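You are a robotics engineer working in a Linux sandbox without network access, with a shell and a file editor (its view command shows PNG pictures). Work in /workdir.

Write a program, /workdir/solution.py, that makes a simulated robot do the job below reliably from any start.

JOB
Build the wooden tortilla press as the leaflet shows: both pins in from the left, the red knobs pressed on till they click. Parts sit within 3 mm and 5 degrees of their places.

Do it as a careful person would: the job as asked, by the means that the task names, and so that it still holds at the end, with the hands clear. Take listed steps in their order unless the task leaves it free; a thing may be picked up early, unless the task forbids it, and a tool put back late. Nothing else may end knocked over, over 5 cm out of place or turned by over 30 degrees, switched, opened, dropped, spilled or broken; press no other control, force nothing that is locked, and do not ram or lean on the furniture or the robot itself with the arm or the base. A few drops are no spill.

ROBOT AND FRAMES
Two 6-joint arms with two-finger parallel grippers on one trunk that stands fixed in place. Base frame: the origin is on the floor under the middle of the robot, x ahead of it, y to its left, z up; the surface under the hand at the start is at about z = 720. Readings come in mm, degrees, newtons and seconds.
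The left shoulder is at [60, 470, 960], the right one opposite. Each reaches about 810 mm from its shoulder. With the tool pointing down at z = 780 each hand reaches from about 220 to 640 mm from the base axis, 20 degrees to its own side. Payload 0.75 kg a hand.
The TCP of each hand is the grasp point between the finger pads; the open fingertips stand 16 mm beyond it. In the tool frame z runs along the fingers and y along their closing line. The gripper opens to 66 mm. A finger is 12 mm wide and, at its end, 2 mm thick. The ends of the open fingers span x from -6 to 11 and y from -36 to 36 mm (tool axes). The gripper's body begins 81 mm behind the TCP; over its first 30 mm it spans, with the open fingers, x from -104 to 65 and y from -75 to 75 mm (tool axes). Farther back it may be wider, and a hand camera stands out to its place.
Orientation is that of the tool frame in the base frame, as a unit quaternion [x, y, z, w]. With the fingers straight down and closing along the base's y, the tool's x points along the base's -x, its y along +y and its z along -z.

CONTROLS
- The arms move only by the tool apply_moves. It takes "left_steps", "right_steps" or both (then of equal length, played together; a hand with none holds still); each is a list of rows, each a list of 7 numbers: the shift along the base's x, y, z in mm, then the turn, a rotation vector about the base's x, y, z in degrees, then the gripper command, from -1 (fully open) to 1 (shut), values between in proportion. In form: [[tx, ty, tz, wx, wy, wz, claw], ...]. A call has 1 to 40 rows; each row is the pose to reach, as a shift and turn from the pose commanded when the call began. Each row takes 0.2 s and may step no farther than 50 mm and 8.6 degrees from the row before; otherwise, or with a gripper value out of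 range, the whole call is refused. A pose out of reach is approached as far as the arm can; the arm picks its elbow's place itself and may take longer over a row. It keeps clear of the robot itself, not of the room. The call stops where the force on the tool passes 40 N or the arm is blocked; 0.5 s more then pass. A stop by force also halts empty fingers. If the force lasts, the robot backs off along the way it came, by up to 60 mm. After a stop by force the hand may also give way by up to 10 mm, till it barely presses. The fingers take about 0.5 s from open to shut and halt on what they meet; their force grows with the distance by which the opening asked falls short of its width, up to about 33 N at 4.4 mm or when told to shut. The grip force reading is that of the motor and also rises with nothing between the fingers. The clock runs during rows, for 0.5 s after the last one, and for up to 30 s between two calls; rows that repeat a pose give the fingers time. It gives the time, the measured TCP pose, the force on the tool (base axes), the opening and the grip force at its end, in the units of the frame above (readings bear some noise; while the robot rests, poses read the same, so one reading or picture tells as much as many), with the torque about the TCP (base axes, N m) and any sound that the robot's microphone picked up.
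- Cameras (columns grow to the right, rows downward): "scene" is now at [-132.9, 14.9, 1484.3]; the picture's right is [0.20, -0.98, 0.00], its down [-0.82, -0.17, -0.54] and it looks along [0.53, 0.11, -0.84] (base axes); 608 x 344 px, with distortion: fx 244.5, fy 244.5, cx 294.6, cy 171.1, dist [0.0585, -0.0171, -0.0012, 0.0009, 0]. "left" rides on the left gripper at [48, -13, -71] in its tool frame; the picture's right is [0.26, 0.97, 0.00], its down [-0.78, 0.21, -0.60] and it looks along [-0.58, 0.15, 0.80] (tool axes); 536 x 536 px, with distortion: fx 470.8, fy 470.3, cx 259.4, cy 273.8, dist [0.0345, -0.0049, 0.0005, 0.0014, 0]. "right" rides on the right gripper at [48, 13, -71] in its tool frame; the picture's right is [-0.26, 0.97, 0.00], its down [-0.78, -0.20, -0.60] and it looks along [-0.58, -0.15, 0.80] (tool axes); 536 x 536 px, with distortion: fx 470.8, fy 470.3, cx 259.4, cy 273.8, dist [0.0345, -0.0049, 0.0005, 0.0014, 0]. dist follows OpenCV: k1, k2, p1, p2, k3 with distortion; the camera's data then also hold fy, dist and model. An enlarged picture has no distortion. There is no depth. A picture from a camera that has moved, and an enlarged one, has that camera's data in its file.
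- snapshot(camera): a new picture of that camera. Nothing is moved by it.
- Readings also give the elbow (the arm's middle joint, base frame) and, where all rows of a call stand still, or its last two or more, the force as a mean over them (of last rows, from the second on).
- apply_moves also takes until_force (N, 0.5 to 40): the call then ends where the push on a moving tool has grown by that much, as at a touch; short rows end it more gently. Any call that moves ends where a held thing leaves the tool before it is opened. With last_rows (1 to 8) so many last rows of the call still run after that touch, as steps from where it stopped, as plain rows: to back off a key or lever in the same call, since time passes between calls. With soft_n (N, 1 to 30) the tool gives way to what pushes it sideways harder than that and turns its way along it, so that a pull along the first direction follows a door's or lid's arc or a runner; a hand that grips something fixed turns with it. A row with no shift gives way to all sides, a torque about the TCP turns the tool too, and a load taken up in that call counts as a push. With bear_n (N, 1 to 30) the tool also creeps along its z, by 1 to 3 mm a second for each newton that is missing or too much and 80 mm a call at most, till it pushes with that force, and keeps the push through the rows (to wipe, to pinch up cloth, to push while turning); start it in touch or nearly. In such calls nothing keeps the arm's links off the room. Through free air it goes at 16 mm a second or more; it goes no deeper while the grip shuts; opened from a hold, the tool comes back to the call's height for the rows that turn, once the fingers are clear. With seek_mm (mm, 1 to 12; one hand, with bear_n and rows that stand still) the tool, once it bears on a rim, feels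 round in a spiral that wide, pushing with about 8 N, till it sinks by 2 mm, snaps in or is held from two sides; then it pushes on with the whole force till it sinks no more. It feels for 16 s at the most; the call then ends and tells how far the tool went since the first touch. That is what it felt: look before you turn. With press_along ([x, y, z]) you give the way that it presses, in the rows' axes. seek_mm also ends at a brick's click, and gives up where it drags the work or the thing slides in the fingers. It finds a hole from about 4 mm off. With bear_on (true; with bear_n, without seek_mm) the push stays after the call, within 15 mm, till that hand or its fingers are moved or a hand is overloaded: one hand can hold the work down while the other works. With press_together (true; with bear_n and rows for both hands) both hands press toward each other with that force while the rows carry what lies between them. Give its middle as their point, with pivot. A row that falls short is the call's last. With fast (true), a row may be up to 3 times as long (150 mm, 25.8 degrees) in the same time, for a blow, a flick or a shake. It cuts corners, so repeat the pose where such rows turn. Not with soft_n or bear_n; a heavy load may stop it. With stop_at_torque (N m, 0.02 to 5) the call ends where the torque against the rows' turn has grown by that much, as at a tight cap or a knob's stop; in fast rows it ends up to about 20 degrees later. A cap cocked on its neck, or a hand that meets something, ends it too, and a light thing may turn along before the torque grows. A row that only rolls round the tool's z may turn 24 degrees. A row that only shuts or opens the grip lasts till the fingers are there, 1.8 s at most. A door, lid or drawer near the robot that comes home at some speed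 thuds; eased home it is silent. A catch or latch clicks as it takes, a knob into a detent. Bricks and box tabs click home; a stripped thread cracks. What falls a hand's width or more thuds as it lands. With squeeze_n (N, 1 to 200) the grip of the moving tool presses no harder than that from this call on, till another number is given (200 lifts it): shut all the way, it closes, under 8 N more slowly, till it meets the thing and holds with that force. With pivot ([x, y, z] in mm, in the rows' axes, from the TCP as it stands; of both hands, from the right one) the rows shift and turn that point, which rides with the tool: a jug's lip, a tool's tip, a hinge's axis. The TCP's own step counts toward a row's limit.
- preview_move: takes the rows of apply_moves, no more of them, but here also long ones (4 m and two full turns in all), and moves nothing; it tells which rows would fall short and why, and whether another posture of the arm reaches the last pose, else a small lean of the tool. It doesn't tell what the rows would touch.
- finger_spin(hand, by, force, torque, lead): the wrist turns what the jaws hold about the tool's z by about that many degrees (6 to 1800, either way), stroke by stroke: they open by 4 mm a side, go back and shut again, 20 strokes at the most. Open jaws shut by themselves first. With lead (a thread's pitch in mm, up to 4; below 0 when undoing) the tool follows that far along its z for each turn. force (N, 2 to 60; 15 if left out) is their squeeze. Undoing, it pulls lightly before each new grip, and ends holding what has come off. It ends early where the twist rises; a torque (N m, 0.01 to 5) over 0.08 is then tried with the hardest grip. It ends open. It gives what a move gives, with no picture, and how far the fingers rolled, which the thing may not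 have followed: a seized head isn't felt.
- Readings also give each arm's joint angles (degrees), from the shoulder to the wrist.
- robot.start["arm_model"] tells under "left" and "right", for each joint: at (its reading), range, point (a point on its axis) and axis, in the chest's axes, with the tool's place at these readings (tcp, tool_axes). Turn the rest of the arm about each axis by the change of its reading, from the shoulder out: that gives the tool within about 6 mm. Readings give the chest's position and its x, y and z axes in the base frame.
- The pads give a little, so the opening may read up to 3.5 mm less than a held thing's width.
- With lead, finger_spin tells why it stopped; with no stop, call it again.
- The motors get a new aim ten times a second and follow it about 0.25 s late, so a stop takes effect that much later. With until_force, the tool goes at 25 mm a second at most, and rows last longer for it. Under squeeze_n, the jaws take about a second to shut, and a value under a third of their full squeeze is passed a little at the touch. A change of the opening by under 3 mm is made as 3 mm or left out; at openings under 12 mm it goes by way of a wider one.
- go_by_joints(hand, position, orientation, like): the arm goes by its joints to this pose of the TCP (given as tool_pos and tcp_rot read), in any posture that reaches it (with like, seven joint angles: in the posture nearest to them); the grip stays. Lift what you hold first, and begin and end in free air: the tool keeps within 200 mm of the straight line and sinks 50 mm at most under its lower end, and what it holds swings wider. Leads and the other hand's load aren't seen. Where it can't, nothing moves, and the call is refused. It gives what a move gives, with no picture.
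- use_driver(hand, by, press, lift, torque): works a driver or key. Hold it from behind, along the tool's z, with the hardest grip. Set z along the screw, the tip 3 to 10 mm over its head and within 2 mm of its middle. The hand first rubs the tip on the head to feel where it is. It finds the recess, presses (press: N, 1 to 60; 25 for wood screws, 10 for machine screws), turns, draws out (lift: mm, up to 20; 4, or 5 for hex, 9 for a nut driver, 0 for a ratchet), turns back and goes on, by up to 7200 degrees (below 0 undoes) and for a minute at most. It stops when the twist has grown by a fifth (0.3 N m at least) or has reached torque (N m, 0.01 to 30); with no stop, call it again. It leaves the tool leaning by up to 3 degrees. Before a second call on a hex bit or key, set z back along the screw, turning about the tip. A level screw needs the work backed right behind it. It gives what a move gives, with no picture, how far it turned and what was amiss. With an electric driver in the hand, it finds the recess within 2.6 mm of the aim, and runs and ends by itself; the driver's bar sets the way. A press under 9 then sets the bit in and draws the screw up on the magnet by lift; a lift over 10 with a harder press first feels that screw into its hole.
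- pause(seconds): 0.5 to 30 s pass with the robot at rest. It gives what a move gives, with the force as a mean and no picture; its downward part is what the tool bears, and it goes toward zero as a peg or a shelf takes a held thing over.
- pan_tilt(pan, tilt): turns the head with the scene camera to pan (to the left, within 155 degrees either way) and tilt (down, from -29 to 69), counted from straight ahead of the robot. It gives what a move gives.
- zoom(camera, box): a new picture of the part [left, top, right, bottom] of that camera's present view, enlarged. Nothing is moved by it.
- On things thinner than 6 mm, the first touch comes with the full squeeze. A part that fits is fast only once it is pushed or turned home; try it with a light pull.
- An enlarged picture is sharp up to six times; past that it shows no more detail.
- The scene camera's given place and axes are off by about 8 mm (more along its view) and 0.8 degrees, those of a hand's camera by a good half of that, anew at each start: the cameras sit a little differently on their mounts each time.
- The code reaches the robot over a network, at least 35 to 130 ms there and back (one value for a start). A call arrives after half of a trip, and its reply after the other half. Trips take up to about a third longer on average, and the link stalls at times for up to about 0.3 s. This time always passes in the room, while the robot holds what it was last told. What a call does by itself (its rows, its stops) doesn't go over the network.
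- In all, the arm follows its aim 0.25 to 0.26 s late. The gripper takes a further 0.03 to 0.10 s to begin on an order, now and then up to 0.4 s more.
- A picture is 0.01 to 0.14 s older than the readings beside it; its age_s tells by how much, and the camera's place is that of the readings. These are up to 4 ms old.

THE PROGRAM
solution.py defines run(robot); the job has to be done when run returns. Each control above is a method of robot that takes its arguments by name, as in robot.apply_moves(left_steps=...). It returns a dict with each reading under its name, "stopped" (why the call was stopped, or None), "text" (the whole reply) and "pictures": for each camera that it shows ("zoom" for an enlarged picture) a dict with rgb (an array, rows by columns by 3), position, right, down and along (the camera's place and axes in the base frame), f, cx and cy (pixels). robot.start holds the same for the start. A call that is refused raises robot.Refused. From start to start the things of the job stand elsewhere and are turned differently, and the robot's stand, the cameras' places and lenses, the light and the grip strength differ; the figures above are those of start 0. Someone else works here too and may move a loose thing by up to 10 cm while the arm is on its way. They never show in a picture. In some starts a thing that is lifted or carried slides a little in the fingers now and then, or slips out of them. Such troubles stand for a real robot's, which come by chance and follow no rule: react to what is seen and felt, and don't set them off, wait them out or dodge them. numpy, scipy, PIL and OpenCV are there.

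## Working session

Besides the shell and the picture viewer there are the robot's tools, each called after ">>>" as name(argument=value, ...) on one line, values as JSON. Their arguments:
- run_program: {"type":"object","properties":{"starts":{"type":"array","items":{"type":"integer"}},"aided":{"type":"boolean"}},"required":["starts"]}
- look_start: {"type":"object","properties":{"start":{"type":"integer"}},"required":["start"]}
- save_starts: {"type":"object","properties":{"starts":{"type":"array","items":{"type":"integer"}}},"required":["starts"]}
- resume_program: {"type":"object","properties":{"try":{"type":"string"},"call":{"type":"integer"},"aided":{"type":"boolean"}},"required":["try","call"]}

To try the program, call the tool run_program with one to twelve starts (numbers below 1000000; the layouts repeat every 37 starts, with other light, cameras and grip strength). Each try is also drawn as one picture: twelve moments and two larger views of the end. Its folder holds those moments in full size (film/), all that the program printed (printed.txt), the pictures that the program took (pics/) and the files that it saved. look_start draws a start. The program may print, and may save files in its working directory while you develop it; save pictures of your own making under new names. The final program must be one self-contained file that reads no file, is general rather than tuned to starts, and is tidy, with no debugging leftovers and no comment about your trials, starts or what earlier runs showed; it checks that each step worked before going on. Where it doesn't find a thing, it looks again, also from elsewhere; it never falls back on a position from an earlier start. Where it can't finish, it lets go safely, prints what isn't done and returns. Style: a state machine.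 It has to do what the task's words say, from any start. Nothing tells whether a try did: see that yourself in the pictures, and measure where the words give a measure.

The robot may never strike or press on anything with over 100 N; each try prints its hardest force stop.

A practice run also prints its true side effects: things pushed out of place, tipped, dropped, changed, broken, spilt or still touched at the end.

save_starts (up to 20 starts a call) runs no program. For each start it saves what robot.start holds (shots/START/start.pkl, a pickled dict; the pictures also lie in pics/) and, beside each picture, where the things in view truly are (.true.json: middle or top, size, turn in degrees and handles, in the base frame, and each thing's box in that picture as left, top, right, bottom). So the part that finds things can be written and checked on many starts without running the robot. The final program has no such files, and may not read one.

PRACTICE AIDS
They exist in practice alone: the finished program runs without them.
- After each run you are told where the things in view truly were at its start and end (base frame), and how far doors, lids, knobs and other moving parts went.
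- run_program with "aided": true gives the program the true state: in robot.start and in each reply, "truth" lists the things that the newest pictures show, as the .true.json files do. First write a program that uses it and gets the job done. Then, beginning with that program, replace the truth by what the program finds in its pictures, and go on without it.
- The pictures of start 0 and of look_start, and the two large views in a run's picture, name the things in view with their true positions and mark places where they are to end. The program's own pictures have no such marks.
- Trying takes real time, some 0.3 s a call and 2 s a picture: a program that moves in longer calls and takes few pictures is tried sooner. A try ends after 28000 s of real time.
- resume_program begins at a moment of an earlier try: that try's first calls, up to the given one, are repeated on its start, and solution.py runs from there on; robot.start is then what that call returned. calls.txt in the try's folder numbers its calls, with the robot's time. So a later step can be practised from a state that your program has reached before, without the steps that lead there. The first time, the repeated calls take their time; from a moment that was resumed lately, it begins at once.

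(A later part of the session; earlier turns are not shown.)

```bash
cd /workdir; cat src/f_bench.py
```

```text
# ------------------------------------------------------------------------------------------------ the things on the table

def turns_about(axis, count):
    return [pose(turn=axis * 360 * k / count) for k in range(count)]


# The rotations that leave a part looking the same, and the directions in a part that can point up when it rests.
SYMMETRIES = {"block": turns_about(Z, 2), "post": turns_about(Z, 2), "lid": [pose()], "lever": turns_about(X, 2), "base": [pose()],
              "bar": [A @ B for A in turns_about(Z, 2) for B in turns_about(X, 2)], "pin": turns_about(Y, 24), "knob": turns_about(Y, 24)}
UPWARD = {"block": [Z, X, Y, -Z], "post": [Z, X, Y, -Z], "lid": [Z], "lever": [Z, Y], "bar": [Z, Y], "base": [Z],
          "pin": [unit(Z + Y / 14), -Y], "knob": [Z, Y, -Y]}


def resting_poses(kind, up, step):
    """A part at rest on z = 0 with its middle over the origin, in all headings that look different."""
    shape, axis = SHAPES[kind], np.cross(up, Z)
    T = pose(turn=(unit(axis) if axis.any() else X) * np.arccos(up[2]) / DEGREE)
    T[:3, 3] = -np.r_[carry(T, shape.middle)[:2], carry(T, shape.skin)[:, 2].min()]
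    period = 360 / sum(np.allclose(carry(S, up), up) for S in SYMMETRIES[kind])
    return [pose(turn=heading * Z) @ T for heading in np.linspace(0, period, int(np.ceil(period / step)), endpoint=False)]


def mismatch(kind, A, B):
    """The distance between the middles of a part at two poses, and the least angle between them."""
    middle = SHAPES[kind].middle
    angles = [np.arccos(np.clip((np.trace((inv(A) @ B @ S)[:3, :3]) - 1) / 2, -1, 1)) for S in SYMMETRIES[kind]]
    if kind in ("pin", "knob"):
        angles = [np.arccos(np.clip(A[:3, 1] @ B[:3, 1], -1, 1))]
    return length(carry(A, middle) - carry(B, middle)), min(angles) / DEGREE


def distinct(kind, poses, distance, angle, most=7):
    """The first few of the poses that differ from each other by a distance or by an angle."""
    kept = []
    for T in poses:
        if all(np.any(np.greater(mismatch(kind, T, other), (distance, angle))) for other in kept):
            kept.append(T)
        if len(kept) == most:
            break
    return kept


def resting_base(along, tipping=(-145, -112)):
    """The pose of the base, in the board's axes, when its middle is drawn out to `along`.

    It rides on the near brackets with its far edge on the board, and tips on the way till its near edge is on the table.
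    """
    if along > -1.2:
        return pose((along, 0, BASE_THICKNESS))
    tilts = -(BRACKET_HEIGHT + BOARD_THICKNESS) / max(-11 - along, 100), BRACKET_HEIGHT / max(241 + along, 100)
    tilt = np.interp(along, tipping, tilts)
    return pose((along, 0, BRACKET_HEIGHT - (along + 126) * tilt), tilt / DEGREE * Y) @ pose(BASE_THICKNESS * Z)


class Bench:
    """The board, the base and the loose parts, and the search for them."""

    def __init__(self, rig):
        self.belief = belief = rig.belief
        self.rig, self.room = rig, rig.room
        self.board = belief.add(Body("board", rig.room, pose((560, 0, TABLE_Z + BOARD_THICKNESS))), spread((45, 45, 3), (0.2, 0.2, 2)))
        self.base = belief.add(Body("base", self.board, pose(BASE_THICKNESS * Z)), spread((0.8, 0.8, 0.1), (0.05, 0.05, 0.4)))
        for kind in ("leaflet", "shirt"):
            belief.add(Body(kind, self.board))
        self.parts = [belief.add(Body(kind, self.board, pose(place)), spread(1, 1))
                      for kind, places in STOCK.items() for place in places or [(0, 400, 0)]]
        for part in self.parts:
            part.known = False

    @property
    def things(self):
        return [body for body in (self.board, self.base, *self.parts) if body.known]

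    @property
    def base_ends(self):
        """The middles of the base's near and far lower edge, in the board's axes."""
        return carry(self.base.local, [(-120, 0, -BASE_THICKNESS), (120, 0, -BASE_THICKNESS)])

    @property
    def along(self):
        return self.base_ends[:, 0].mean()

    @property
    def base_is_home(self):
        return self.along > -2.5 and self.base_ends[:, 2].max() < 2.5

    def base_corners(self):
        """The side to which the base is turned, and how far its leading and its trailing far corner are between the brackets."""
        corners = carry(self.base.local, [(120, 85, -BASE_THICKNESS), (120, -85, -BASE_THICKNESS)])[:, 0] - BRACKET_END
        return 1 if corners[1] > corners[0] else -1, corners.max(), corners.min()

    def course(self, along):
        """Where the base's near and far end should be, sideways, when it has slid back this far.

        The far brackets leave a millimetre of play. So the base comes up askew, one corner goes in with room to spare,
        and the far end bears toward that corner's bracket while the other corner goes in.
        """
        side, _, trailing = self.base_corners()
        return np.zeros(2) if trailing > 3 else side * np.array([-18, np.interp(along, (-38, -20), (4, -4))])

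    def hitch(self):
        """The end of the base (0 near, 1 far) that has to go sideways before the base can slide on, and to where; or None."""
        (side, leading, trailing), (near, far) = self.base_corners(), self.base_ends[:, 1]
        if trailing > 3:
            return (0, 0.0) if abs(near) > (1.4 if self.along < -1.5 else 0.5) else None
        if leading > 1.5:
            return (1, -1.0 * side) if trailing > -3 and far * side > 0.5 else None
        aim = np.clip((leading - trailing) / 3 - 1, 0, 3)
        return (1, aim * side) if leading > -5 and not -0.6 - 0.8 * aim < far * side - aim < 0.6 + 1.5 * aim else None

    def fit(self, views):
        """Fits all that is known, and the fingers that stand apart, to the views. Gives the share of each body's edges found."""
        return self.rig.look(views, self.things + [finger for arm in self.rig.arms if arm.gap > 15 for finger in arm.fingers])

    def floors(self, spots):
        """The points over these spots on which a thing could rest: the level ones, and those on the press, with its tilt."""
        origins, depth = np.c_[spots, np.full(len(spots), TABLE_Z + 200)], np.full(len(spots), 205.0)
        tilted = np.zeros(len(spots), bool)
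        for body in self.things:
            if body.root is self.room:
                back = inv(body.pose)
                reach = SHAPES[body.kind].cast(carry(back, origins), -back[:3, 2])
                tilted, depth = np.where(reach < depth, body.rides_on(self.base), tilted), np.minimum(depth, reach)
        points = origins - np.outer(depth, Z)
        return (points[~tilted], pose()), (points[tilted], pose(turn=turn_of(self.base.pose)))

    def guesses(self, kind, search, centre, radius):
        """Poses in which a part could rest near a point, the most likely first."""
        step, found = 1.6 * search.coarse, []
        inner = list(PATCHES[kind].values())[0].mean(axis=0)
        for (spots, tilt), up in itertools.product(self.floors(grid(centre[:2] - radius, centre[:2] + radius, step)), UPWARD[kind]):
            poses = [tilt @ T for T in resting_poses(kind, up, step / SHAPES[kind].size / DEGREE) if len(spots)]
            for T in poses:
                if T is poses[0] or length(inner - SHAPES[kind].middle) > 12:
                    shifts = spots[search.tinted(kind, spots + carry(T, inner))]
                if len(shifts):
                    merit = search.rate(kind, T, shifts)[0]
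                    found += [(merit[i], shifted(T, shifts[i])) for i in np.argsort(-merit)[:4]]
        return [T for merit, T in sorted(found, key=lambda guess: -guess[0]) if merit > 0.05]

    def overlaps(self, body, T):
        shape = SHAPES[body.kind]
        core = carry(T, (shape.skin + shape.middle) / 2)
        return any(SHAPES[other.kind].gap(carry(inv(other.pose), core)) < 0 for other in self.things if other not in (self.board, body))

    def merit(self, body, views, shares):
        """How well the views bear out a body's pose, for each view's worth of it that is in sight."""
        merit, seen = Search(self.belief, views, [body], 1.2).weigh(body, shares.get(body, 0))
        return merit / max(seen, 0.1)

    def choose(self, body, views, guesses, parent, least):
        """Tries guesses (pose, deviations, their frame) and keeps the best one whose merit for each view is at least `least`."""
        belief, judge = self.belief, Search(self.belief, views, [body], 1.2)
        saved, best = belief.save(), (0.0, None)
        for T, deviations, frame in guesses:
            belief.put(body, parent, T, deviations, frame)
            counts = np.array(list(belief.fit(views, [body]).values())).reshape(-1, 2)
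            merit, seen = judge.weigh(body, counts[:, 0] @ counts[:, 1] / max(counts[:, 0].sum(), 1))
            if merit > max(best[0], least * seen) and seen > 0.3 and not self.overlaps(body, body.pose):
                best = (merit, belief.save())
            belief.restore(saved)
        belief.restore(best[1] or saved)
        for view in views:
            view.pose = view.camera.pose
        return best[1] is not None

    def find_again(self, part, views):
        """Searches the views for a part that is not quite where it was."""
        before, part.known = part.pose, False
        return (self.choose(part, views, [(before, spread(3, 3), pose(part.middle))], part.parent, 0.55)
                or self.find_in_stock(part, views) or self.find(part, views, part.middle, 125))

    def find_in_stock(self, part, views):
        places = [self.board.pose @ pose(place) for place in STOCK[part.kind]]
        guesses = [(T, spread((0.8, 0.8, 0.3), (0.6, 0.6, 1.5)), T) for T in places if not self.overlaps(part, T)]
        return self.choose(part, views, guesses, self.board, 0.38)

    def find(self, part, views, centre, radius):
        """Searches the views for a part that is not known at present, and tells whether it was found."""
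        shape, least = SHAPES[part.kind], 0.68 if part.kind in ("block", "post", "bar", "lid") else 0.58
        coarse, tilt = max(3.0, shape.size / 14), 4 if part.kind == "bar" else 1.5
        poses = self.guesses(part.kind, Search(self.belief, views, (), coarse), centre, radius)
        poses = distinct(part.kind, (T for T in poses if not self.overlaps(part, T)), 3 * coarse, 25)
        flat, leaning = spread((coarse, coarse, 0.6 * tilt), (tilt, tilt, 6)), spread((2 * coarse, 2 * coarse, 8), (12, 12, 9))
        return any(self.choose(part, views, [(T, deviations, pose(carry(T, shape.middle))) for T in poses[:count]], self.board, least)
                   for deviations, count in ((flat, 7), (leaning, 3)))

    def base_guesses(self, views):
        """Poses for the base along the whole track on which it is drawn out, the most likely first."""
        search = Search(self.belief, views, [body for body in self.things if body.rides_on(self.base)], 5.0)
        asides, guesses = grid((0, -36, 0), (0, 36, 0), 6), []
        track = [*(resting_base(along, (-110, -109)) for along in range(-240, -110, 6)),
                 *(resting_base(along, (-146, -145)) for along in range(-144, 1, 6))]
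        for rest, yaw in itertools.product(track, range(-12, 13, 3)):
            T = self.board.pose @ rest @ pose(turn=yaw * Z)
            merit = search.rate("base", T, asides)[0]
            guesses.append((merit.max(), shifted(T, asides[merit.argmax()])))
        return [T for _, T in sorted(guesses, key=lambda guess: -guess[0])]

    def fit_base(self, views, guesses, least):
        """Fits the base from guesses (pose, deviations). Gives the shares of the best fit if it shows enough of its edges."""
        saved, best = self.belief.save(), (least, None, None)
        for T, deviations in guesses:
            self.belief.put(self.base, self.board, T, deviations)
            shares = self.fit(views)
            if shares.get(self.base, 0) > best[0]:
                best = (shares[self.base] + 0.03, shares, self.belief.save())
            self.belief.restore(saved)
        self.belief.restore(best[2] or saved)
        return best[1]

    def find_base(self, views):
        """Searches the views for the base, first near where it was. Gives the shares of the fit."""
        near = [(self.base.pose, scale * spread((1, 1.3, 0.3), (0.4, 0.3, 0.5))) for scale in (0.5, 3, 8)]
        shares = (self.fit_base(views, near, 0.6)
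                  or self.fit_base(views, [(T, spread((4, 4, 2), (1, 2.5, 2))) for T in self.base_guesses(views)[:4]], 0.72))
        if not shares:
            raise Trouble("the base is not to be seen")
        return shares

    def find_in_hand(self, arm, views, shares):
        """Searches the views for a better pose of a part that may have slid or swung in the fingers. Tells whether it is seen."""
        part, pads, found = arm.held, arm.pose @ pose(FINGERTIP - 6 * Z), []
        search, slides = Search(self.belief, views, [part], 2.5), grid((-32, 0, -20), (32, 0, 32), 4) @ pads[:3, :3].T
        for swing in range(-90, 91, 6):
            T = pads @ pose(turn=swing * Y) @ inv(pads) @ part.pose
            merit = search.rate(part.kind, T, slides)[0]
            found += [(merit[i], shifted(T, slides[i])) for i in np.argsort(-merit)[:3]]
        pinched = [T for _, T in sorted(found, key=lambda guess: -guess[0]) if SHAPES[part.kind].gap((inv(T) @ pads)[None, :3, 3]) < 8]
        guesses = [(T, spread((2.5, 0.4, 2.5), (0.8, 3.5, 0.8)), pads) for T in [part.pose, *distinct(part.kind, pinched, 7, 10)[:3]]]
        present = self.merit(part, views, shares)
        return self.choose(part, views, guesses, arm.tool, max(0.3, present + 0.08)) or present > 0.3 or shares.get(part, 0) > 0.5
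```

```bash
cd /workdir; cat dev/x4.py dev/fresh.sh dev/res.sh dev/cfg.py dev/show.sh dev/s.sh dev/sol.py src/z_dev.py
```

```text
# ---- dev wrapper
_CFG = dict(stop=None, resume=None)
def _rel(job, body):
    T = inv(job.base.pose) @ body.pose
    return '%s %s' % (T[:3, 3], turn_of(T))
def _wrap(cls, name, after=None):
    f = getattr(cls, name)
    def g(s, *a, **k):
        n0 = _DEV['n']
        try: r = f(s, *a, **k)
        except Trouble as e:
            _say('  !', name, e); raise
        if after: after(s, r, n0, *a, **k)
        return r
    setattr(cls, name, g)
def _sd(job, body, other, point): return np.sqrt(np.diag(job.belief.doubt(body, other, point)))
def _after_watch(s, r, n0, moved):
    arm = s.arm; part = arm.held; nose = carry(part.pose, MATINGS[part.kind].nose)
    _say('  watch', r, 'nose', carry(inv(s.seat(s.step)), nose) - MATINGS[part.kind].nose, 'ang %.1f' % s.misfit(s.step, part)[2], 'sd', _sd(s, part, s.base, nose), 'F', arm.force, 'gap', arm.gap)
_wrap(Job, 'watch', _after_watch)
_wrap(Job, 'look_at_base', lambda s, r, n0, *a: _say('  base', s.base.local[:3, 3], turn_of(s.base.local), 'ends', s.bench.base_ends.round(1).tolist()))
_wrap(Job, 'plan', lambda s, r, n0, parts: _say('  plan', r[0].kind, r[0].middle, r[1].arm.name, 'cost %.1f+%.1f' % (r[1].cost, r[1].grasp.cost), 'z', r[1].tool[:3, 2].round(2).tolist(), 'open', r[1].opening, 'tip', carry(r[1].grasp.pose, FINGERTIP)))
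_wrap(Job, 'release', lambda s, r, n0, st, part, parent: _say('  released', _rel(s, part)))
_wrap(Rig, 'settle', lambda s, r, n0, arm, T, nose=FINGERTIP, *a, **k: _say('  settle', arm.name[0], _DEV['n'] - n0, 'calls miss', carry(T, nose) - carry(arm.pose, nose), 'ang %.1f' % apart(T, arm.pose)[1], 'F', arm.force))
_wrap(Rig, 'press', lambda s, r, n0, goals, *a, **k: _say('  press', _DEV['n'] - n0, 'calls', *('%s miss %s F %s' % (arm.name[0], carry(T, nose) - carry(arm.pose, nose), arm.force) for arm, (T, nose, _) in goals.items())))
_wrap(Rig, 'grip', lambda s, r, n0, arm, opening: _say('  grip', arm.name[0], opening, '->', arm.gap))
_wrap(Rig, 'travel', lambda s, r, n0, arm, T: _say('  travel', arm.name[0], carry(arm.pose, FINGERTIP), 'miss %.1f %.1f' % apart(T, arm.pose), 'q', arm.q.round(0)))
class _Stop(BaseException): pass
_NAMES = dict(block='hinge block', post='lever post', lid='press lid', bar='pressure bar', lever='press lever', pin='steel pin', knob='red knob', base='press base')
def _truth(s, every):
    things = _DEV['truth']['things'] if isinstance(_DEV['truth'], dict) else _DEV['truth']
    out = []
    for part in [s.base, *list(s.placed.values())[0 if every else -2:]]:
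        same = [np.array(t.get('centre', (0, 0, 0))) - part.middle for t in things if t['name'] == _NAMES[part.kind]]
        if same and min(map(length, same)) < 25: out.append('%s %s' % (part.kind, min(same, key=length)))
    _say('  truth-belief', *out)
def _state(name):
    f = getattr(Job, name)
    def g(s):
        _say('=====', name, s.step.name, s.attempts.get((s.state, s.step)), 'cpu %.0f' % _time.process_time())
        if name in ('next_step', 'return_base', 'report'):
            for step, part in list(s.placed.items())[-1 if name == 'next_step' else 0:]:
                _say('  placed', step.name, _rel(s, part), 'misfit', np.array(s.misfit(step, part)))
        if name in ('next_step', 'return_base', 'report') and _DEV['truth']: _truth(s, name != 'next_step')
        _dump('state%04d_%s' % (_DEV['n'], name), s)
        if _CFG['stop'] and _CFG['stop'](s, name): raise _Stop
        try: return f(s)
        except Trouble as e:
            _say('  TROUBLE', e); raise
        except Exception:
            import traceback; _say('  TROUBLE crash', traceback.format_exc()); raise
    setattr(Job, name, g)
for _n in 'survey draw_base next_step pick set_aside mate push_home let_go return_base report'.split(): _state(_n)
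def run(robot):
    _register()
    if _CFG['resume']:
        job = _pickle.load(open(_CFG['resume'], 'rb')); job.rig.robot = robot
        new = {s.name: s for s in STEPS}; job.step = new[job.step.name]; job.attempts = {}
        job.placed = {new[s.name]: p for s, p in job.placed.items()}; job.clicked = {new[s.name] for s in job.clicked}
        _DEV['n'] = int(_os.path.basename(_CFG['resume'])[5:9])
        if _CFG.get('fix'): _CFG['fix'](job)
    else: job = Job(robot)
    _DEV['job'] = job
    try: job.run()
    except _Stop: _say('stopped by request')
    except Exception:
        import traceback; _say(traceback.format_exc()); raise
#!/bin/bash
cd /workdir; echo "_CFG['stop'] = lambda s, name: s.attempts.get((s.state, s.step), 0) > 4 and name not in ('next_step','return_base')" > dev/cfg.py; dev/build.sh dev/x4.py dev/cfg.py
#!/bin/bash
# res.sh RUN CALL_STATE [stop-expression] [fix-body]
cd /workdir; r=$1; [[ $r == *_* ]] && d=$(printf %03d ${r%_*})_start${r#*_} || d=$(printf %03d $r)_*; f=$(ls /workdir/runs/$d/st/state$2*.pkl | head -1); echo $f
cat > dev/cfg.py <<EOT
_CFG['stop'] = lambda s, name: (s.attempts.get((s.state, s.step), 0) > 3 and name not in ('next_step', 'return_base')) or (${3:-False})
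_CFG['resume'] = '$f'
def _fix(job):
    ${4:-pass}
_CFG['fix'] = _fix
EOT
dev/build.sh dev/x4.py dev/cfg.py
_CFG['stop'] = lambda s, name: (s.attempts.get((s.state, s.step), 0) > 3 and name not in ('next_step', 'return_base')) or (name=='mate')
_CFG['resume'] = '/workdir/runs/030_start11/st/state0508_pick.pkl'
def _fix(job):
    pass
_CFG['fix'] = _fix
#!/bin/bash
# show.sh RUN[_startN] from to : condensed log
r=$1; [[ $r == *_* ]] && d=$(printf %03d ${r%_*})_start${r#*_} || d=$(printf %03d $r)_*
awk -v a=${2:-0} -v b=${3:-99999} '$1>=a && $1<=b' /workdir/runs/$d/dev.txt | grep -v "${4:- look 0\| look 1\|   base \[}" | sed 's/  */ /g; s/\[ /[/g' | cut -c1-${5:-190}
#!/bin/bash
# s.sh RUN_start from to kind : log with only the shares of base and this kind
/workdir/dev/show.sh $1 $2 $3 "${5:- base \[}" 400 | python3 -c "
import sys,re
for l in sys.stdin:
    l=l.rstrip()
    if ' look ' in l:
        a,b=l.split('|'); w=a.split(); l=' '.join(w[:4]+['%s %s'%(k,v) for k,v in zip(w[4::2],w[5::2]) if k in ('base',)+tuple('$4'.split(','))])
    l=re.sub(r' sd \[.*?\]','',l); l=re.sub(r'^ *(\d+) +\d+ ',r'\1 ',l)
    print(l[:150])"
"loads the sections of the solution as one module"
import glob,sys,json,cv2,pickle,os,time
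_src=''.join(open(f).read() for f in sorted(glob.glob('/workdir/src/[a-y]_*.py')))
if '\nclass Job' not in _src: _src+='\nclass Job: pass\n'
_dev=open('/workdir/src/z_dev.py').read();_src+=_dev[:_dev.index('_call = Rig.call')]+_dev[_dev.index('def _overlay'):_dev.index('def _montage')]
open('/tmp/_sol.py','w').write(_src)
exec(compile(_src,'/tmp/_sol.py','exec'),globals())
np.set_printoptions(precision=2,suppress=True,linewidth=170)
overlay=_overlay
def load_pic(f):
    j=json.load(open(f[:-4]+'.json'));im=cv2.imread(f)[:,:,::-1].copy()
    if 'dist' in j: im=cv2.undistort(im,np.array([[j['f'],0,j['cx']],[0,j.get('fy',j['f']),j['cy']],[0,0,1]]),np.array(j['dist'],float),None,np.array([[j['f'],0,j['cx']],[0,j['f'],j['cy']],[0,0,1]]))
    j['rgb']=im;return j
def save(f,ims,cols=None):
    if not isinstance(ims,list): ims=[ims]
    cols=cols or len(ims);h=max(i.shape[0] for i in ims);w=max(i.shape[1] for i in ims)
    M=np.zeros((h*((len(ims)+cols-1)//cols),w*cols,3),np.uint8)
    for k,i in enumerate(ims): M[k//cols*h:k//cols*h+i.shape[0],k%cols*w:k%cols*w+i.shape[1]]=i
    cv2.imwrite(f,M[:,:,::-1])
def dots(im,uv,c=(0,0,255)):
    for u in uv: cv2.circle(im,(int(round(u[0]*16)),int(round(u[1]*16))),12,c,-1,cv2.LINE_AA,4)
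def rundir(n): return glob.glob('/workdir/runs/%03d_%s'%(int(str(n).split('_')[0]),'start'+str(n).split('_')[1] if '_' in str(n) else '*'))[0]
def state(n,tag): return pickle.load(open(sorted(glob.glob(rundir(n)+'/st/*%s.pkl'%tag))[0],'rb'))
def log(n): return [json.loads(l) for l in open(rundir(n)+'/log.jsonl')]
SHAPES['heap']=SHAPES['shirt']

# ---- development harness (not part of the final program)
import json as _json, pickle as _pickle, sys as _sys, types as _types, time as _time, os as _os
np.set_printoptions(precision=1, suppress=True, linewidth=170)
_DEV = dict(n=0, looks=0, log=None, t=0.0, job=None, truth=None, cpu=_time.process_time())

def _say(*a):
    if _DEV.get('out') is None: _DEV['out'] = open('dev.txt', 'w')
    print('%4d %5.0f' % (_DEV['n'], _DEV['t']), *a, file=_DEV['out'], flush=True)

def _register():
    m = _types.ModuleType('sol'); m.__dict__.update(globals()); _sys.modules['sol'] = m
    for k, v in list(globals().items()):
        if isinstance(v, type) and v.__module__ in (globals().get('__name__'), 'builtins') and k[0].isupper(): v.__module__ = 'sol'

Rig.__getstate__ = lambda s: {k: v for k, v in s.__dict__.items() if k != 'robot'}
View.__getstate__ = lambda s: {k: v for k, v in s.__dict__.items() if k not in ('maps', 'tone', 'rgb')} | {'png': cv2.imencode('.png', s.rgb)[1]}
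def _setview(s, d):
    s.__dict__.update(d); s.rgb = cv2.imdecode(d['png'], 1); s.maps = {}
    s.tone = cv2.GaussianBlur(np.sqrt(s.rgb.astype(np.float32) / 255 + 0.02), (0, 0), 0.7)
View.__setstate__ = _setview
def _dump(name, what):
    _os.makedirs('st', exist_ok=True)
    with open('st/%s.pkl' % name, 'wb') as f: _pickle.dump(what, f)

_call = Rig.call
def _logged_call(s, name, **k):
    before = {a.name: a.q.tolist() for a in s.arms}
    r = _call(s, name, **k)
    _DEV['n'] += 1; _DEV['t'] = r.get('t', _DEV['t'])
    if r.get('truth'): _DEV['truth'] = r['truth']
    if _DEV['log'] is None: _DEV['log'] = open('log.jsonl', 'w')
    d = {a: b for a, b in r.items() if a not in ('pictures', 'text', 'arm_model', 'truth')}
    d.update(n=_DEV['n'], name=name, args=k if name != 'apply_moves' else {a: (len(b) if a.endswith('steps') else b) for a, b in k.items()}, before=before,
             arms={a.name: dict(q=a.q, cmd=getattr(a, 'command', None), sense=a.sense, lead=a.lead, aim=a.aim, true=a.pose, held=a.held.kind if a.held else None) for a in s.arms})
    _DEV['log'].write(_json.dumps(d, default=lambda x: x.tolist()) + '\n'); _DEV['log'].flush()
    if r['stopped']: _say('STOP', r['stopped'][:150])
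    for line in r['text'].split('\n'):
        if any(w in line.lower() for w in ('sound', 'heard', 'click', 'thud')): _say('SOUND', line[:150])
    return r
Rig.call = _logged_call

def _overlay(b, v, bodies):
    im = v.rgb.copy()
    for body, ch in b.visible(v, bodies).items():
        for u in b.samples(v, body, ch)[1]:
            cv2.circle(im, (int(round(u[0] * 16)), int(round(u[1] * 16))), 11, (0, 255, 255) if body.kind in ('finger', 'knob', 'bar', 'block', 'post') else (0, 0, 255), -1, cv2.LINE_AA, 4)
    return im

def _montage(name, ims):
    _os.makedirs('ov', exist_ok=True)
    h = max(i.shape[0] for i in ims)
    cv2.imwrite('ov/%s.jpg' % name, np.hstack([np.pad(i, ((0, h - i.shape[0]), (0, 0), (0, 0))) for i in ims])[:, :, ::-1], [cv2.IMWRITE_JPEG_QUALITY, 92])

_look = Rig.look
def _logged_look(s, views, bodies, *a, **k):
    _DEV['looks'] += 1; tag = '%04d_%03d' % (_DEV['n'], _DEV['looks'])
    _dump('look' + tag, (_DEV['job'], views, bodies, a, k, _DEV['truth']))
    before = {arm: arm.pose for arm in s.arms}; t = _time.process_time()
    r = _look(s, views, bodies, *a, **k)
    _say('look', tag, ' '.join('%s %.2f' % (b.kind, x) for b, x in r.items()), '|', ' '.join('%s %.1f/%.1f' % (arm.name[0], *apart(T, arm.pose)) for arm, T in before.items()), 'cpu %.1f' % (_time.process_time() - t))
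    _montage(tag, [_overlay(s.belief, v, [b for b in bodies if b.known]) for v in views])
    return r
Rig.look = _logged_look
```

```bash
cd /workdir; tail -45 solution.py; dev/show.sh 030_11 500 522
```

```text
    f = getattr(Job, name)
    def g(s):
        _say('=====', name, s.step.name, s.attempts.get((s.state, s.step)), 'cpu %.0f' % _time.process_time())
        if name in ('next_step', 'return_base', 'report'):
            for step, part in list(s.placed.items())[-1 if name == 'next_step' else 0:]:
                _say('  placed', step.name, _rel(s, part), 'misfit', np.array(s.misfit(step, part)))
        if name in ('next_step', 'return_base', 'report') and _DEV['truth']: _truth(s, name != 'next_step')
        _dump('state%04d_%s' % (_DEV['n'], name), s)
        if _CFG['stop'] and _CFG['stop'](s, name): raise _Stop
        try: return f(s)
        except Trouble as e:
            _say('  TROUBLE', e); raise
        except Exception:
            import traceback; _say('  TROUBLE crash', traceback.format_exc()); raise
    setattr(Job, name, g)
for _n in 'survey draw_base next_step pick set_aside mate push_home let_go return_base report'.split(): _state(_n)
def run(robot):
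    _register()
    if _CFG['resume']:
        job = _pickle.load(open(_CFG['resume'], 'rb')); job.rig.robot = robot
        new = {s.name: s for s in STEPS}; job.step = new[job.step.name]; job.attempts = {}
        job.placed = {new[s.name]: p for s, p in job.placed.items()}; job.clicked = {new[s.name] for s in job.clicked}
        _DEV['n'] = int(_os.path.basename(_CFG['resume'])[5:9])
        if _CFG.get('fix'): _CFG['fix'](job)
    else: job = Job(robot)
    _DEV['job'] = job
    try: job.run()
    except _Stop: _say('stopped by request')
    except Exception:
        import traceback; _say(traceback.format_exc()); raise
_CFG['stop'] = lambda s, name: (s.attempts.get((s.state, s.step), 0) > 3 and name not in ('next_step', 'return_base')) or (name=='mate')
_CFG['resume'] = '/workdir/runs/030_start11/st/state0508_pick.pkl'
def _fix(job):
    pass
_CFG['fix'] = _fix
_send = Rig.send
def _lever(s):
    r = s.call('zoom', camera='scene', box=[0, 0, 608, 344])
    th = r['truth']['things'] if isinstance(r['truth'], dict) else r['truth']
    print('%.1f' % r.get('t', _DEV['t']), s.left.pose[:3, 3].round(0), round(s.left.gap), [(t['centre'], t.get('yaw'), t.get('tilt')) for t in th if t['name'] == 'press lever'])
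def _slow(s, plans):
    for k in range(0, max(map(len, plans.values())), 2):
        ok = _send(s, {arm: poses[k:k + 2] for arm, poses in plans.items()}); _lever(s)
    return ok
Rig.send = _slowawk: fatal: cannot open file `/workdir/runs/024_start11/dev.txt' for reading: No such file or directory
```

```bash
cd /workdir; dev/show.sh 30_11 490 525
```

```text
 492 721 settle r 0 calls miss [0.1 -0.1 -1. ] ang 0.8 F [4. 7.5 -0.5]
 493 724 grip r 0 -> 23.4
 496 728 settle r 3 calls miss [0.1 0.3 -0.2] ang 0.1 F [-12.8 -21.5 2.4]
 497 730 grip r 38 -> 38.5
 504 733 released [0.6 0.1 64.8] [-0. 0. 0.3]
 504 733 ===== next_step lever 1 cpu 171
 504 733 placed lever [0.6 0.1 64.8] [-0. 0. 0.3] misfit [-0.1 0.6 0.3]
 504 733 truth-belief base [2.4 -2.6 1.8] bar [2. -2.2 1.2] lever [1.3 -3. 1.3]
 504 733 ===== pick lever pin 1 cpu 171
 504 733 plan pin [625.6 196.6 739.4] left cost 0.7+1.9 z [0.26, -0.24, -0.93] open 36 tip [0. 7.6 -1.4]
 505 749 travel r [325.1 -469.8 979.3] miss 5.9 1.6 q [0. -17. 121. -2. 75. -2.]
 506 753 travel l [614.3 256.5 765.6] miss 5.4 0.5 q [18. 48. 71. 14. 42. -77.]
 508 753 ===== pick lever pin 2 cpu 180
 508 753 plan pin [622.1 196.4 740.3] left cost 0.8+1.9 z [0.23, -0.27, -0.93] open 36 tip [0. 7.6 -1.4]
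 509 762 travel l [613. 255.4 767.9] miss 3.3 0.3 q [18. 48. 70. 17. 44. -83.]
 512 765 settle l 1 calls miss [-0. -0.7 1.3] ang 0.3 F [-3.8 1.7 -3.5]
 514 768 settle l 1 calls miss [-0.6 0.4 -0.5] ang 0.2 F [-25. 8.6 4.5]
 515 769 grip l 0 -> 20.6
 516 772 ===== mate lever pin 1 cpu 188
 518 772 watch False nose [351.2 183.3 -82.3] ang 7.4 sd [0.6 0.7 1.1 0.3 0.7 0.3] F [7.5 -2.3 -7.9] gap 20.6
 519 784 travel r [270.7 -43.2 860.9] miss 8.0 0.8 q [44. 24. 118. 87. 48. -14.]
```

>>> resume_program(try="030_start11", call=508, aided=true)

```text
start 11: the program ran to its end; ended at 778 s after 34 calls; force stops 0; side effects: prensa pin is still touched; picture: runs/031_start11/film.png
truly, at the start (base frame, mm): hinge block middle [718.0, 349.0, 758.0], turned -137.0 degrees; hinge block middle [619.0, 305.0, 758.0], turned -90.0 degrees; lever post middle [490.0, 223.0, 776.0], turned 5.0 degrees; lever post middle [485.0, 305.0, 776.0], turned -90.0 degrees; press lid middle [585.0, -320.0, 753.0], turned -90.0 degrees; pressure bar middle [540.0, 455.0, 734.0], turned 43.0 degrees; press lever middle [586.0, -185.0, 741.0], turned -90.0 degrees; steel pin middle [625.0, 194.0, 745.0], turned -1.0 degrees; steel pin middle [545.0, 194.0, 745.0], turned -1.0 degrees; red knob middle [625.0, -126.0, 743.0], turned -91.0 degrees; red knob middle [545.0, -126.0, 743.0], turned -90.0 degrees; press base middle [585.0, 10.0, 743.0], turned -90.0 degrees; tortilla press board middle [585.0, 10.0, 733.0], turned -90.0 degrees
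truly, at the end (base frame, mm): hinge block middle [474.0, 39.0, 782.0], turned -90.0 degrees; hinge block middle [474.0, -24.0, 782.0], turned -90.0 degrees; lever post middle [273.0, -20.0, 782.0], turned -90.0 degrees; lever post middle [272.0, 36.0, 782.0], turned -90.0 degrees; press lid middle [390.0, 7.0, 784.0], turned -90.0 degrees; pressure bar middle [362.0, 7.0, 802.0], turned 91.0 degrees; press lever middle [370.0, 8.0, 822.0], turned -90.0 degrees; steel pin middle [624.0, 196.0, 767.0], turned 144.0 degrees; steel pin middle [473.0, 10.0, 794.0], turned -179.0 degrees; red knob middle [625.0, -125.0, 743.0], turned -90.0 degrees; red knob middle [474.0, -45.0, 794.0], turned 0.0 degrees; tortilla press board middle [585.0, 10.0, 733.0], turned -90.0 degrees; tortilla press leaflet middle [859.0, 29.0, 853.0], turned -87.0 degrees; press base middle [377.0, 8.0, 744.0], turned -90.0 degrees; yellow t-shirt middle [585.0, -532.0, 758.0], its own corners (two of the hem, then the upper outer ends) [[587.0, -605.0, 721.0], [577.0, -544.0, 721.0], [671.0, -477.0, 721.0], [505.0, -586.0, 721.0]], the middle of its top edge [587.0, -452.0, 732.0], 18% lying open
760.0 [609. 258. 783.] 36 [([370.0, 8.0, 822.0], -90.0, 5)]
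760.9 [609. 257. 785.] 36 [([370.0, 8.0, 822.0], -90.0, 5)]
763.5 [609. 254. 786.] 36 [([370.0, 8.0, 822.0], -90.0, 5)]
764.4 [610. 254. 786.] 36 [([370.0, 8.0, 822.0], -90.0, 5)]
765.5 [611. 253. 782.] 36 [([370.0, 8.0, 822.0], -90.0, 5)]
766.6 [613. 250. 769.] 36 [([370.0, 8.0, 822.0], -90.0, 5)]
767.8 [617. 248. 758.] 36 [([370.0, 8.0, 822.0], -90.0, 5)]
768.6 [617. 248. 758.] 36 [([370.0, 8.0, 822.0], -90.0, 5)]
769.7 [618. 247. 755.] 36 [([370.0, 8.0, 822.0], -90.0, 5)]
770.9 [618. 247. 754.] 36 [([370.0, 8.0, 822.0], -90.0, 5)]
772.0 [618. 247. 754.] 21 [([370.0, 8.0, 822.0], -90.0, 5)]
773.1 [618. 247. 754.] 21 [([370.0, 8.0, 822.0], -90.0, 5)]
774.5 [617. 247. 754.] 21 [([370.0, 8.0, 822.0], -90.0, 5)]
775.6 [615. 249. 760.] 21 [([370.0, 8.0, 822.0], -90.0, 5)]
776.8 [615. 249. 775.] 21 [([370.0, 8.0, 822.0], -90.0, 5)]
777.9 [616. 249. 783.] 21 [([370.0, 8.0, 822.0], -90.0, 5)]
```

```bash
cd /workdir; cat src/d_search.py; sed -n 1,140p src/c_vision.py
```

```text
# ------------------------------------------------------------------------------------------------ searching for a thing

def grid(low, high, step):
    lines = [np.linspace(a, b, int(round((b - a) / step)) + 1) for a, b in zip(low, high)]
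    return np.stack(np.meshgrid(*lines, indexing="ij"), axis=-1).reshape(-1, len(low))


PATCHES = {
    "block": {"brown": grid((-12, -7, 4), (12, 7, 40), 12)},
    "post": {"brown": grid((-12, -11, 4), (12, 11, 76), 18)},
    "bar": {"maroon": grid((-47, -11, 0), (47, 11, 0), 11)},
    "lid": {"pale": grid((-88, -76, 12), (58, 76, 12), 36)},
    "lever": {"pale": grid((-108, -6, 0), (40, 6, 0), 12), "green": grid((56, -6, 0), (108, 6, 0), 12)},
    "base": {"pale": grid((-110, -75, -4), (110, 75, -4), 40), "red": grid((-120, -52, -13.6), (-120, 52, -13.6), 13)},
    "pin": {"dark": grid((-5, 3, -5), (5, 11, 5), 5)},
    "knob": {"red": grid((-5, -15, -5), (5, -4, 5), 5)},
    "finger": {"black": grid((-1, 3, -20), (7, 3, 10), 5)}}


class Search:
    """Rates guesses at a body's pose by the edges and colours in some views; what others hide counts for nothing."""

    CELL = 4

    def __init__(self, belief, views, without, coarse):
        self.views, self.coarse = views, coarse
        self.depths = {view: self.depth_map(belief, view, without) for view in views}

    def depth_map(self, belief, view, without):
        columns, rows = (np.arange(self.CELL / 2, size + self.CELL, self.CELL) for size in view.size)
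        pixels = np.stack(np.meshgrid(columns, rows), axis=-1)
        rays = unit(np.c_[(pixels.reshape(-1, 2) - view.centre) / view.focus, np.ones(len(rows) * len(columns))])
        depth = np.full(len(rays), np.inf)
        for body in belief.solids(without):
            if body.kind != "board":
                camera = inv(body.pose) @ view.pose
                depth = np.minimum(depth, SHAPES[body.kind].cast(camera[:3, 3], rays @ camera[:3, :3].T))
        return cv2.erode(depth.reshape(len(rows), len(columns)).astype(np.float32), np.ones((2, 2)))

    def shows(self, view, points):
        pixels = view.project(points)
        column, row = np.moveaxis((pixels.clip(0, view.size - 1) / self.CELL).astype(int), -1, 0)
        return pixels, view.inside(pixels) & (length(points - view.pose[:3, 3]) < self.depths[view][row, column] + 8)

    def tinted(self, kind, points):
        """Which points could lie inside a thing of this kind, by their colour in the views that show them."""
        support, doubt = np.zeros(len(points)), np.zeros(len(points))
        for view in self.views:
            pixels, shown = self.shows(view, points)
            match = np.max([view.colours(pixels + aside, colour) for colour in PATCHES[kind] for aside in grid((-4, -4), (4, 4), 4)], axis=0)
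            support, doubt = support + shown * match, doubt + shown * (1 - match)
        return (support > 0.5) & (doubt < 0.5 * support)

    def rate(self, kind, T, shifts):
        """For the pose T moved by each shift: the evidence for it, and how many views' worth of it is in sight."""
        shape, merit, seen = SHAPES[kind], np.zeros(len(shifts)), np.zeros(len(shifts))
        cells = np.floor((shifts - shifts.min(axis=0)) / 60)
        for cell in np.unique(cells, axis=0):
            group = np.flatnonzero((cells == cell).all(axis=1))
            middle = shifts[group].mean(axis=0)
            here, aside = shifted(T, middle), (shifts[group] - middle)[:, None]
            for view in self.views:
                eye = carry(inv(here), view.pose[:3, 3])
                points, chosen = shape.contour(eye)
                chosen = np.flatnonzero(chosen)
                chosen = chosen[::max(1, len(chosen) // 90)]
                chosen = chosen[~shape.hides(eye, points[chosen])]
                if not len(chosen):
                    continue
                points = carry(here, points[chosen])
                normals = view.normals(points, shape.tangents[chosen] @ here[:3, :3].T)
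                pixels, shown = self.shows(view, points + aside)
                outline = view.outlines(pixels, normals, 1.5 / (self.coarse * view.scale(points.mean(axis=0))))
                merit[group] += np.mean(shown * (outline - 0.25), axis=1)
                seen[group] += shown.mean(axis=1)
                for colour, patch in PATCHES[kind].items():
                    pixels, shown = self.shows(view, carry(here, patch) + aside)
                    merit[group] += np.mean(shown * (view.colours(pixels, colour) - 0.7), axis=1) / len(PATCHES[kind])
        return merit, seen

    def weigh(self, body, share):
        """The same for a fitted body, with the share of its edges that the fit has found."""
        merit, seen = (value[0] for value in self.rate(body.kind, body.pose, np.zeros((1, 3))))
        return merit + (share - 0.6) * seen, seen


# ------------------------------------------------------------------------------------------------ pictures

def picture_pose(picture):
    T = np.eye(4)
    T[:3, :3] = Rotation.from_matrix(np.array([picture[key] for key in ("right", "down", "along")], float).T).as_matrix()
    T[:3, 3] = picture["position"]
    return T


def band(value, low, high, soft):
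    return np.clip(np.minimum(value - low, high - value) / soft + 0.5, 0, 1)


class View:
    """An undistorted picture; `pose` is the best estimate of where its camera stood."""

    def __init__(self, picture, camera):
        self.camera, self.pose = camera, picture_pose(picture)
        self.rgb = np.asarray(picture["rgb"], np.uint8)
        self.focus, self.centre = picture["f"], np.array([picture["cx"], picture["cy"]])
        self.size = np.array(self.rgb.shape[1::-1])
        self.tone = cv2.GaussianBlur(np.sqrt(self.rgb.astype(np.float32) / 255 + 0.02), (0, 0), 0.7)
        self.maps = {}

    def project(self, points):
        local = carry(inv(self.pose), points)
        return local[..., :2] / np.maximum(local[..., 2:], 1.0) * self.focus + self.centre

    def inside(self, pixels, border=4):
        return np.all((pixels > border) & (pixels < self.size - 1 - border), axis=-1)

    def normals(self, points, tangents):
        along = self.project(points + 0.1 * tangents) - self.project(points)
        return unit(along[:, ::-1] * (-1, 1))

    def scale(self, point):
        """Pixels to the mm at a point."""
        return self.focus / max(carry(inv(self.pose), point)[2], 20.0)

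    def slopes(self, points, normals):
        """How far the points' pixels move along their normals for each part of a twist of the points."""
        local = carry(inv(self.pose), points)
        push = np.c_[normals, -np.sum(normals * local[:, :2], axis=1) / local[:, 2]] * (self.focus / local[:, 2:])
        push = push @ self.pose[:3, :3].T
        return np.hstack([push, np.cross(points, push)])

    def edges(self, pixels, normals, ridges, reach):
        """How far along each normal the best edge or drawn line lies, and how much it is to be trusted."""
        steps = np.arange(-np.ceil(reach) - 2, np.ceil(reach) + 2.01, 0.5)
        profile = 0
        for aside in (-1.5, 0, 1.5):
            at = pixels[:, None] + steps[:, None] * normals[:, None] + aside * (normals[:, ::-1] * (1, -1))[:, None]
            profile = profile + cv2.remap(self.tone, at.astype(np.float32), None, cv2.INTER_LINEAR, borderMode=cv2.BORDER_REPLICATE) / 3
        strength = length(profile[:, 4:-2] - profile[:, 2:-4])
        strength[ridges] = (profile[ridges, 6:] + profile[ridges, :-6] - 2 * profile[ridges, 3:-3]).mean(axis=2).clip(min=0)
        steps = steps[4:-4]
        before, here, after = strength[:, :-2], strength[:, 1:-1], strength[:, 2:]
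        merit = np.sqrt(here) * (here >= before) * (here >= after) * np.exp(-0.5 * (steps / reach) ** 2)
        rows, best = np.arange(len(pixels)), merit.argmax(axis=1)
        before, here, after = before[rows, best], here[rows, best], after[rows, best]
        offsets = steps[best] + np.clip(0.25 * (before - after) / np.minimum(before - 2 * here + after, -1e-9), -0.5, 0.5)
        return offsets, (merit[rows, best] > 0) * here**4 / (here**4 + 0.014**4)

    def outlines(self, pixels, normals, shrink):
        """Between 0 and 1: whether an edge of the right direction passes within a few pixels of the shrunk picture."""
        level = int(np.clip(np.round(-2 * np.log2(shrink)), 0, 5))
        shrink = 2 ** (-level / 2)
        if level not in self.maps:
            tone = cv2.GaussianBlur(cv2.resize(self.tone, None, fx=shrink, fy=shrink, interpolation=cv2.INTER_AREA), (0, 0), 1.0)
            gx, gy = cv2.Sobel(tone, -1, 1, 0) / 8, cv2.Sobel(tone, -1, 0, 1) / 8
            xx, xy, yy = (gx * gx).sum(axis=2), (gx * gy).sum(axis=2), (gy * gy).sum(axis=2)
            self.maps[level] = np.array([
                cv2.GaussianBlur(((xx * np.cos(a) ** 2 + xy * np.sin(2 * a) + yy * np.sin(a) ** 2) / (xx + yy + 1e-4)) ** 4, (0, 0), 1.0)
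                for a in np.arange(12) * np.pi / 12], np.float32)
        table = self.maps[level]
        turn = np.rint(np.arctan2(normals[..., 1], normals[..., 0]) * 12 / np.pi).astype(int) % 12
        column, row = np.moveaxis(((pixels + 0.5) * shrink).astype(int), -1, 0)
        return table[turn, row.clip(0, table.shape[1] - 1), column.clip(0, table.shape[2] - 1)]

    def colours(self, pixels, colour):
        """Between 0 and 1: whether the pixels have the named colour."""
        if colour not in self.maps:
            hue, saturation, value = cv2.split(cv2.cvtColor(cv2.GaussianBlur(self.rgb.astype(np.float32) / 255, (0, 0), 1.0), cv2.COLOR_RGB2HSV))
            hue = (hue + 180) % 360 - 180
            self.maps[colour] = {
                "brown": lambda: band(hue, 16, 31, 4) * band(saturation, 0.36, 2, 0.1) * band(value, 0.12, 2, 0.06),
                "maroon": lambda: band(hue, -10, 18.5, 4) * band(saturation, 0.33, 2, 0.1) * band(value, 0.06, 0.8, 0.06),
                "red": lambda: band(hue, -20, 12, 6) * band(saturation, 0.5, 2, 0.1) * band(value, 0.25, 2, 0.1),
                "pale": lambda: band(hue, 27, 65, 6) * band(saturation, 0.12, 2, 0.06),
                "green": lambda: band(hue, 85, 160, 10) * band(saturation, 0.3, 2, 0.1),
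                "dark": lambda: band(value / np.percentile(value, 75), -1, 0.66, 0.12) * band(saturation, -1, 0.55, 0.1),
                "black": lambda: band(value, -1, 0.3, 0.1)}[colour]()
        column, row = np.moveaxis((pixels + 0.5).astype(int), -1, 0)
        return self.maps[colour][row.clip(0, self.size[1] - 1), column.clip(0, self.size[0] - 1)]

    def align(self, points, normals, doubt):
        """The small rigid motion, within the covariance `doubt` about their middle, that lays the samples best on edges."""
        middle, every = points.mean(axis=0), max(1, len(points) // 220)
        points, normals = points[::every], normals[::every]
        slopes = self.slopes(points, normals) @ twist_map(pose(middle))
        metric, prior, random = slopes.T @ slopes / len(points), np.linalg.inv(doubt), np.random.default_rng(0)
        count = int(np.clip(40 * np.sqrt(np.linalg.det(np.eye(6) + doubt @ metric / 4)), 200, 12000))
        guesses = np.vstack([np.zeros(6), random.multivariate_normal(np.zeros(6), 1.7 * doubt, count)])
        for shrink, scatter in ((0.35 if count > 3000 else 0.5, 3.5), (0.5, 2.0), (0.7, 1.2), (1.0, 0.7), (1.0, 0.7)):
            merit = -0.002 * np.sum(guesses @ prior * guesses, axis=1)
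            for part in np.array_split(np.arange(len(guesses)), len(guesses) // 1000 + 1):
                pixels = self.project(points + guesses[part, None, :3] + np.cross(guesses[part, None, 3:] * DEGREE, points - middle))
                merit[part] += np.mean(self.inside(pixels, 0) * (self.outlines(pixels, normals, shrink) - 0.15), axis=1)
            best = guesses[np.argsort(-merit)[:max(6, len(guesses) // 60)]]
            near = np.linalg.inv(prior + metric / scatter**2 * 3)
            guesses = np.vstack([best, best.repeat(40, axis=0) + random.multivariate_normal(np.zeros(6), (near + near.T) / 2, 40 * len(best))])
        return pose(middle + best[0, :3], best[0, 3:]) @ pose(-middle)


# ------------------------------------------------------------------------------------------------ what is believed

def spread(shift, turn):
    """Standard deviations of a pose, each of the two parts given as one number or three."""
    return np.r_[np.broadcast_to(shift, 3), np.broadcast_to(turn, 3)].astype(float)


class Body:
    """A frame that rides on a parent frame, with a shape or without. Its six errors are in its own axes."""

    errors = 6

    def __init__(self, kind=None, parent=None, local=np.eye(4)):
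        self.kind, self.parent, self.local, self.slot = kind, parent, local, None
        self.known = True

    @property
    def pose(self):
        return self.local if self.parent is None else self.parent.pose @ self.local

    @property
    def at(self):
        return self.pose[:3, 3]

    def motion(self, size):
```

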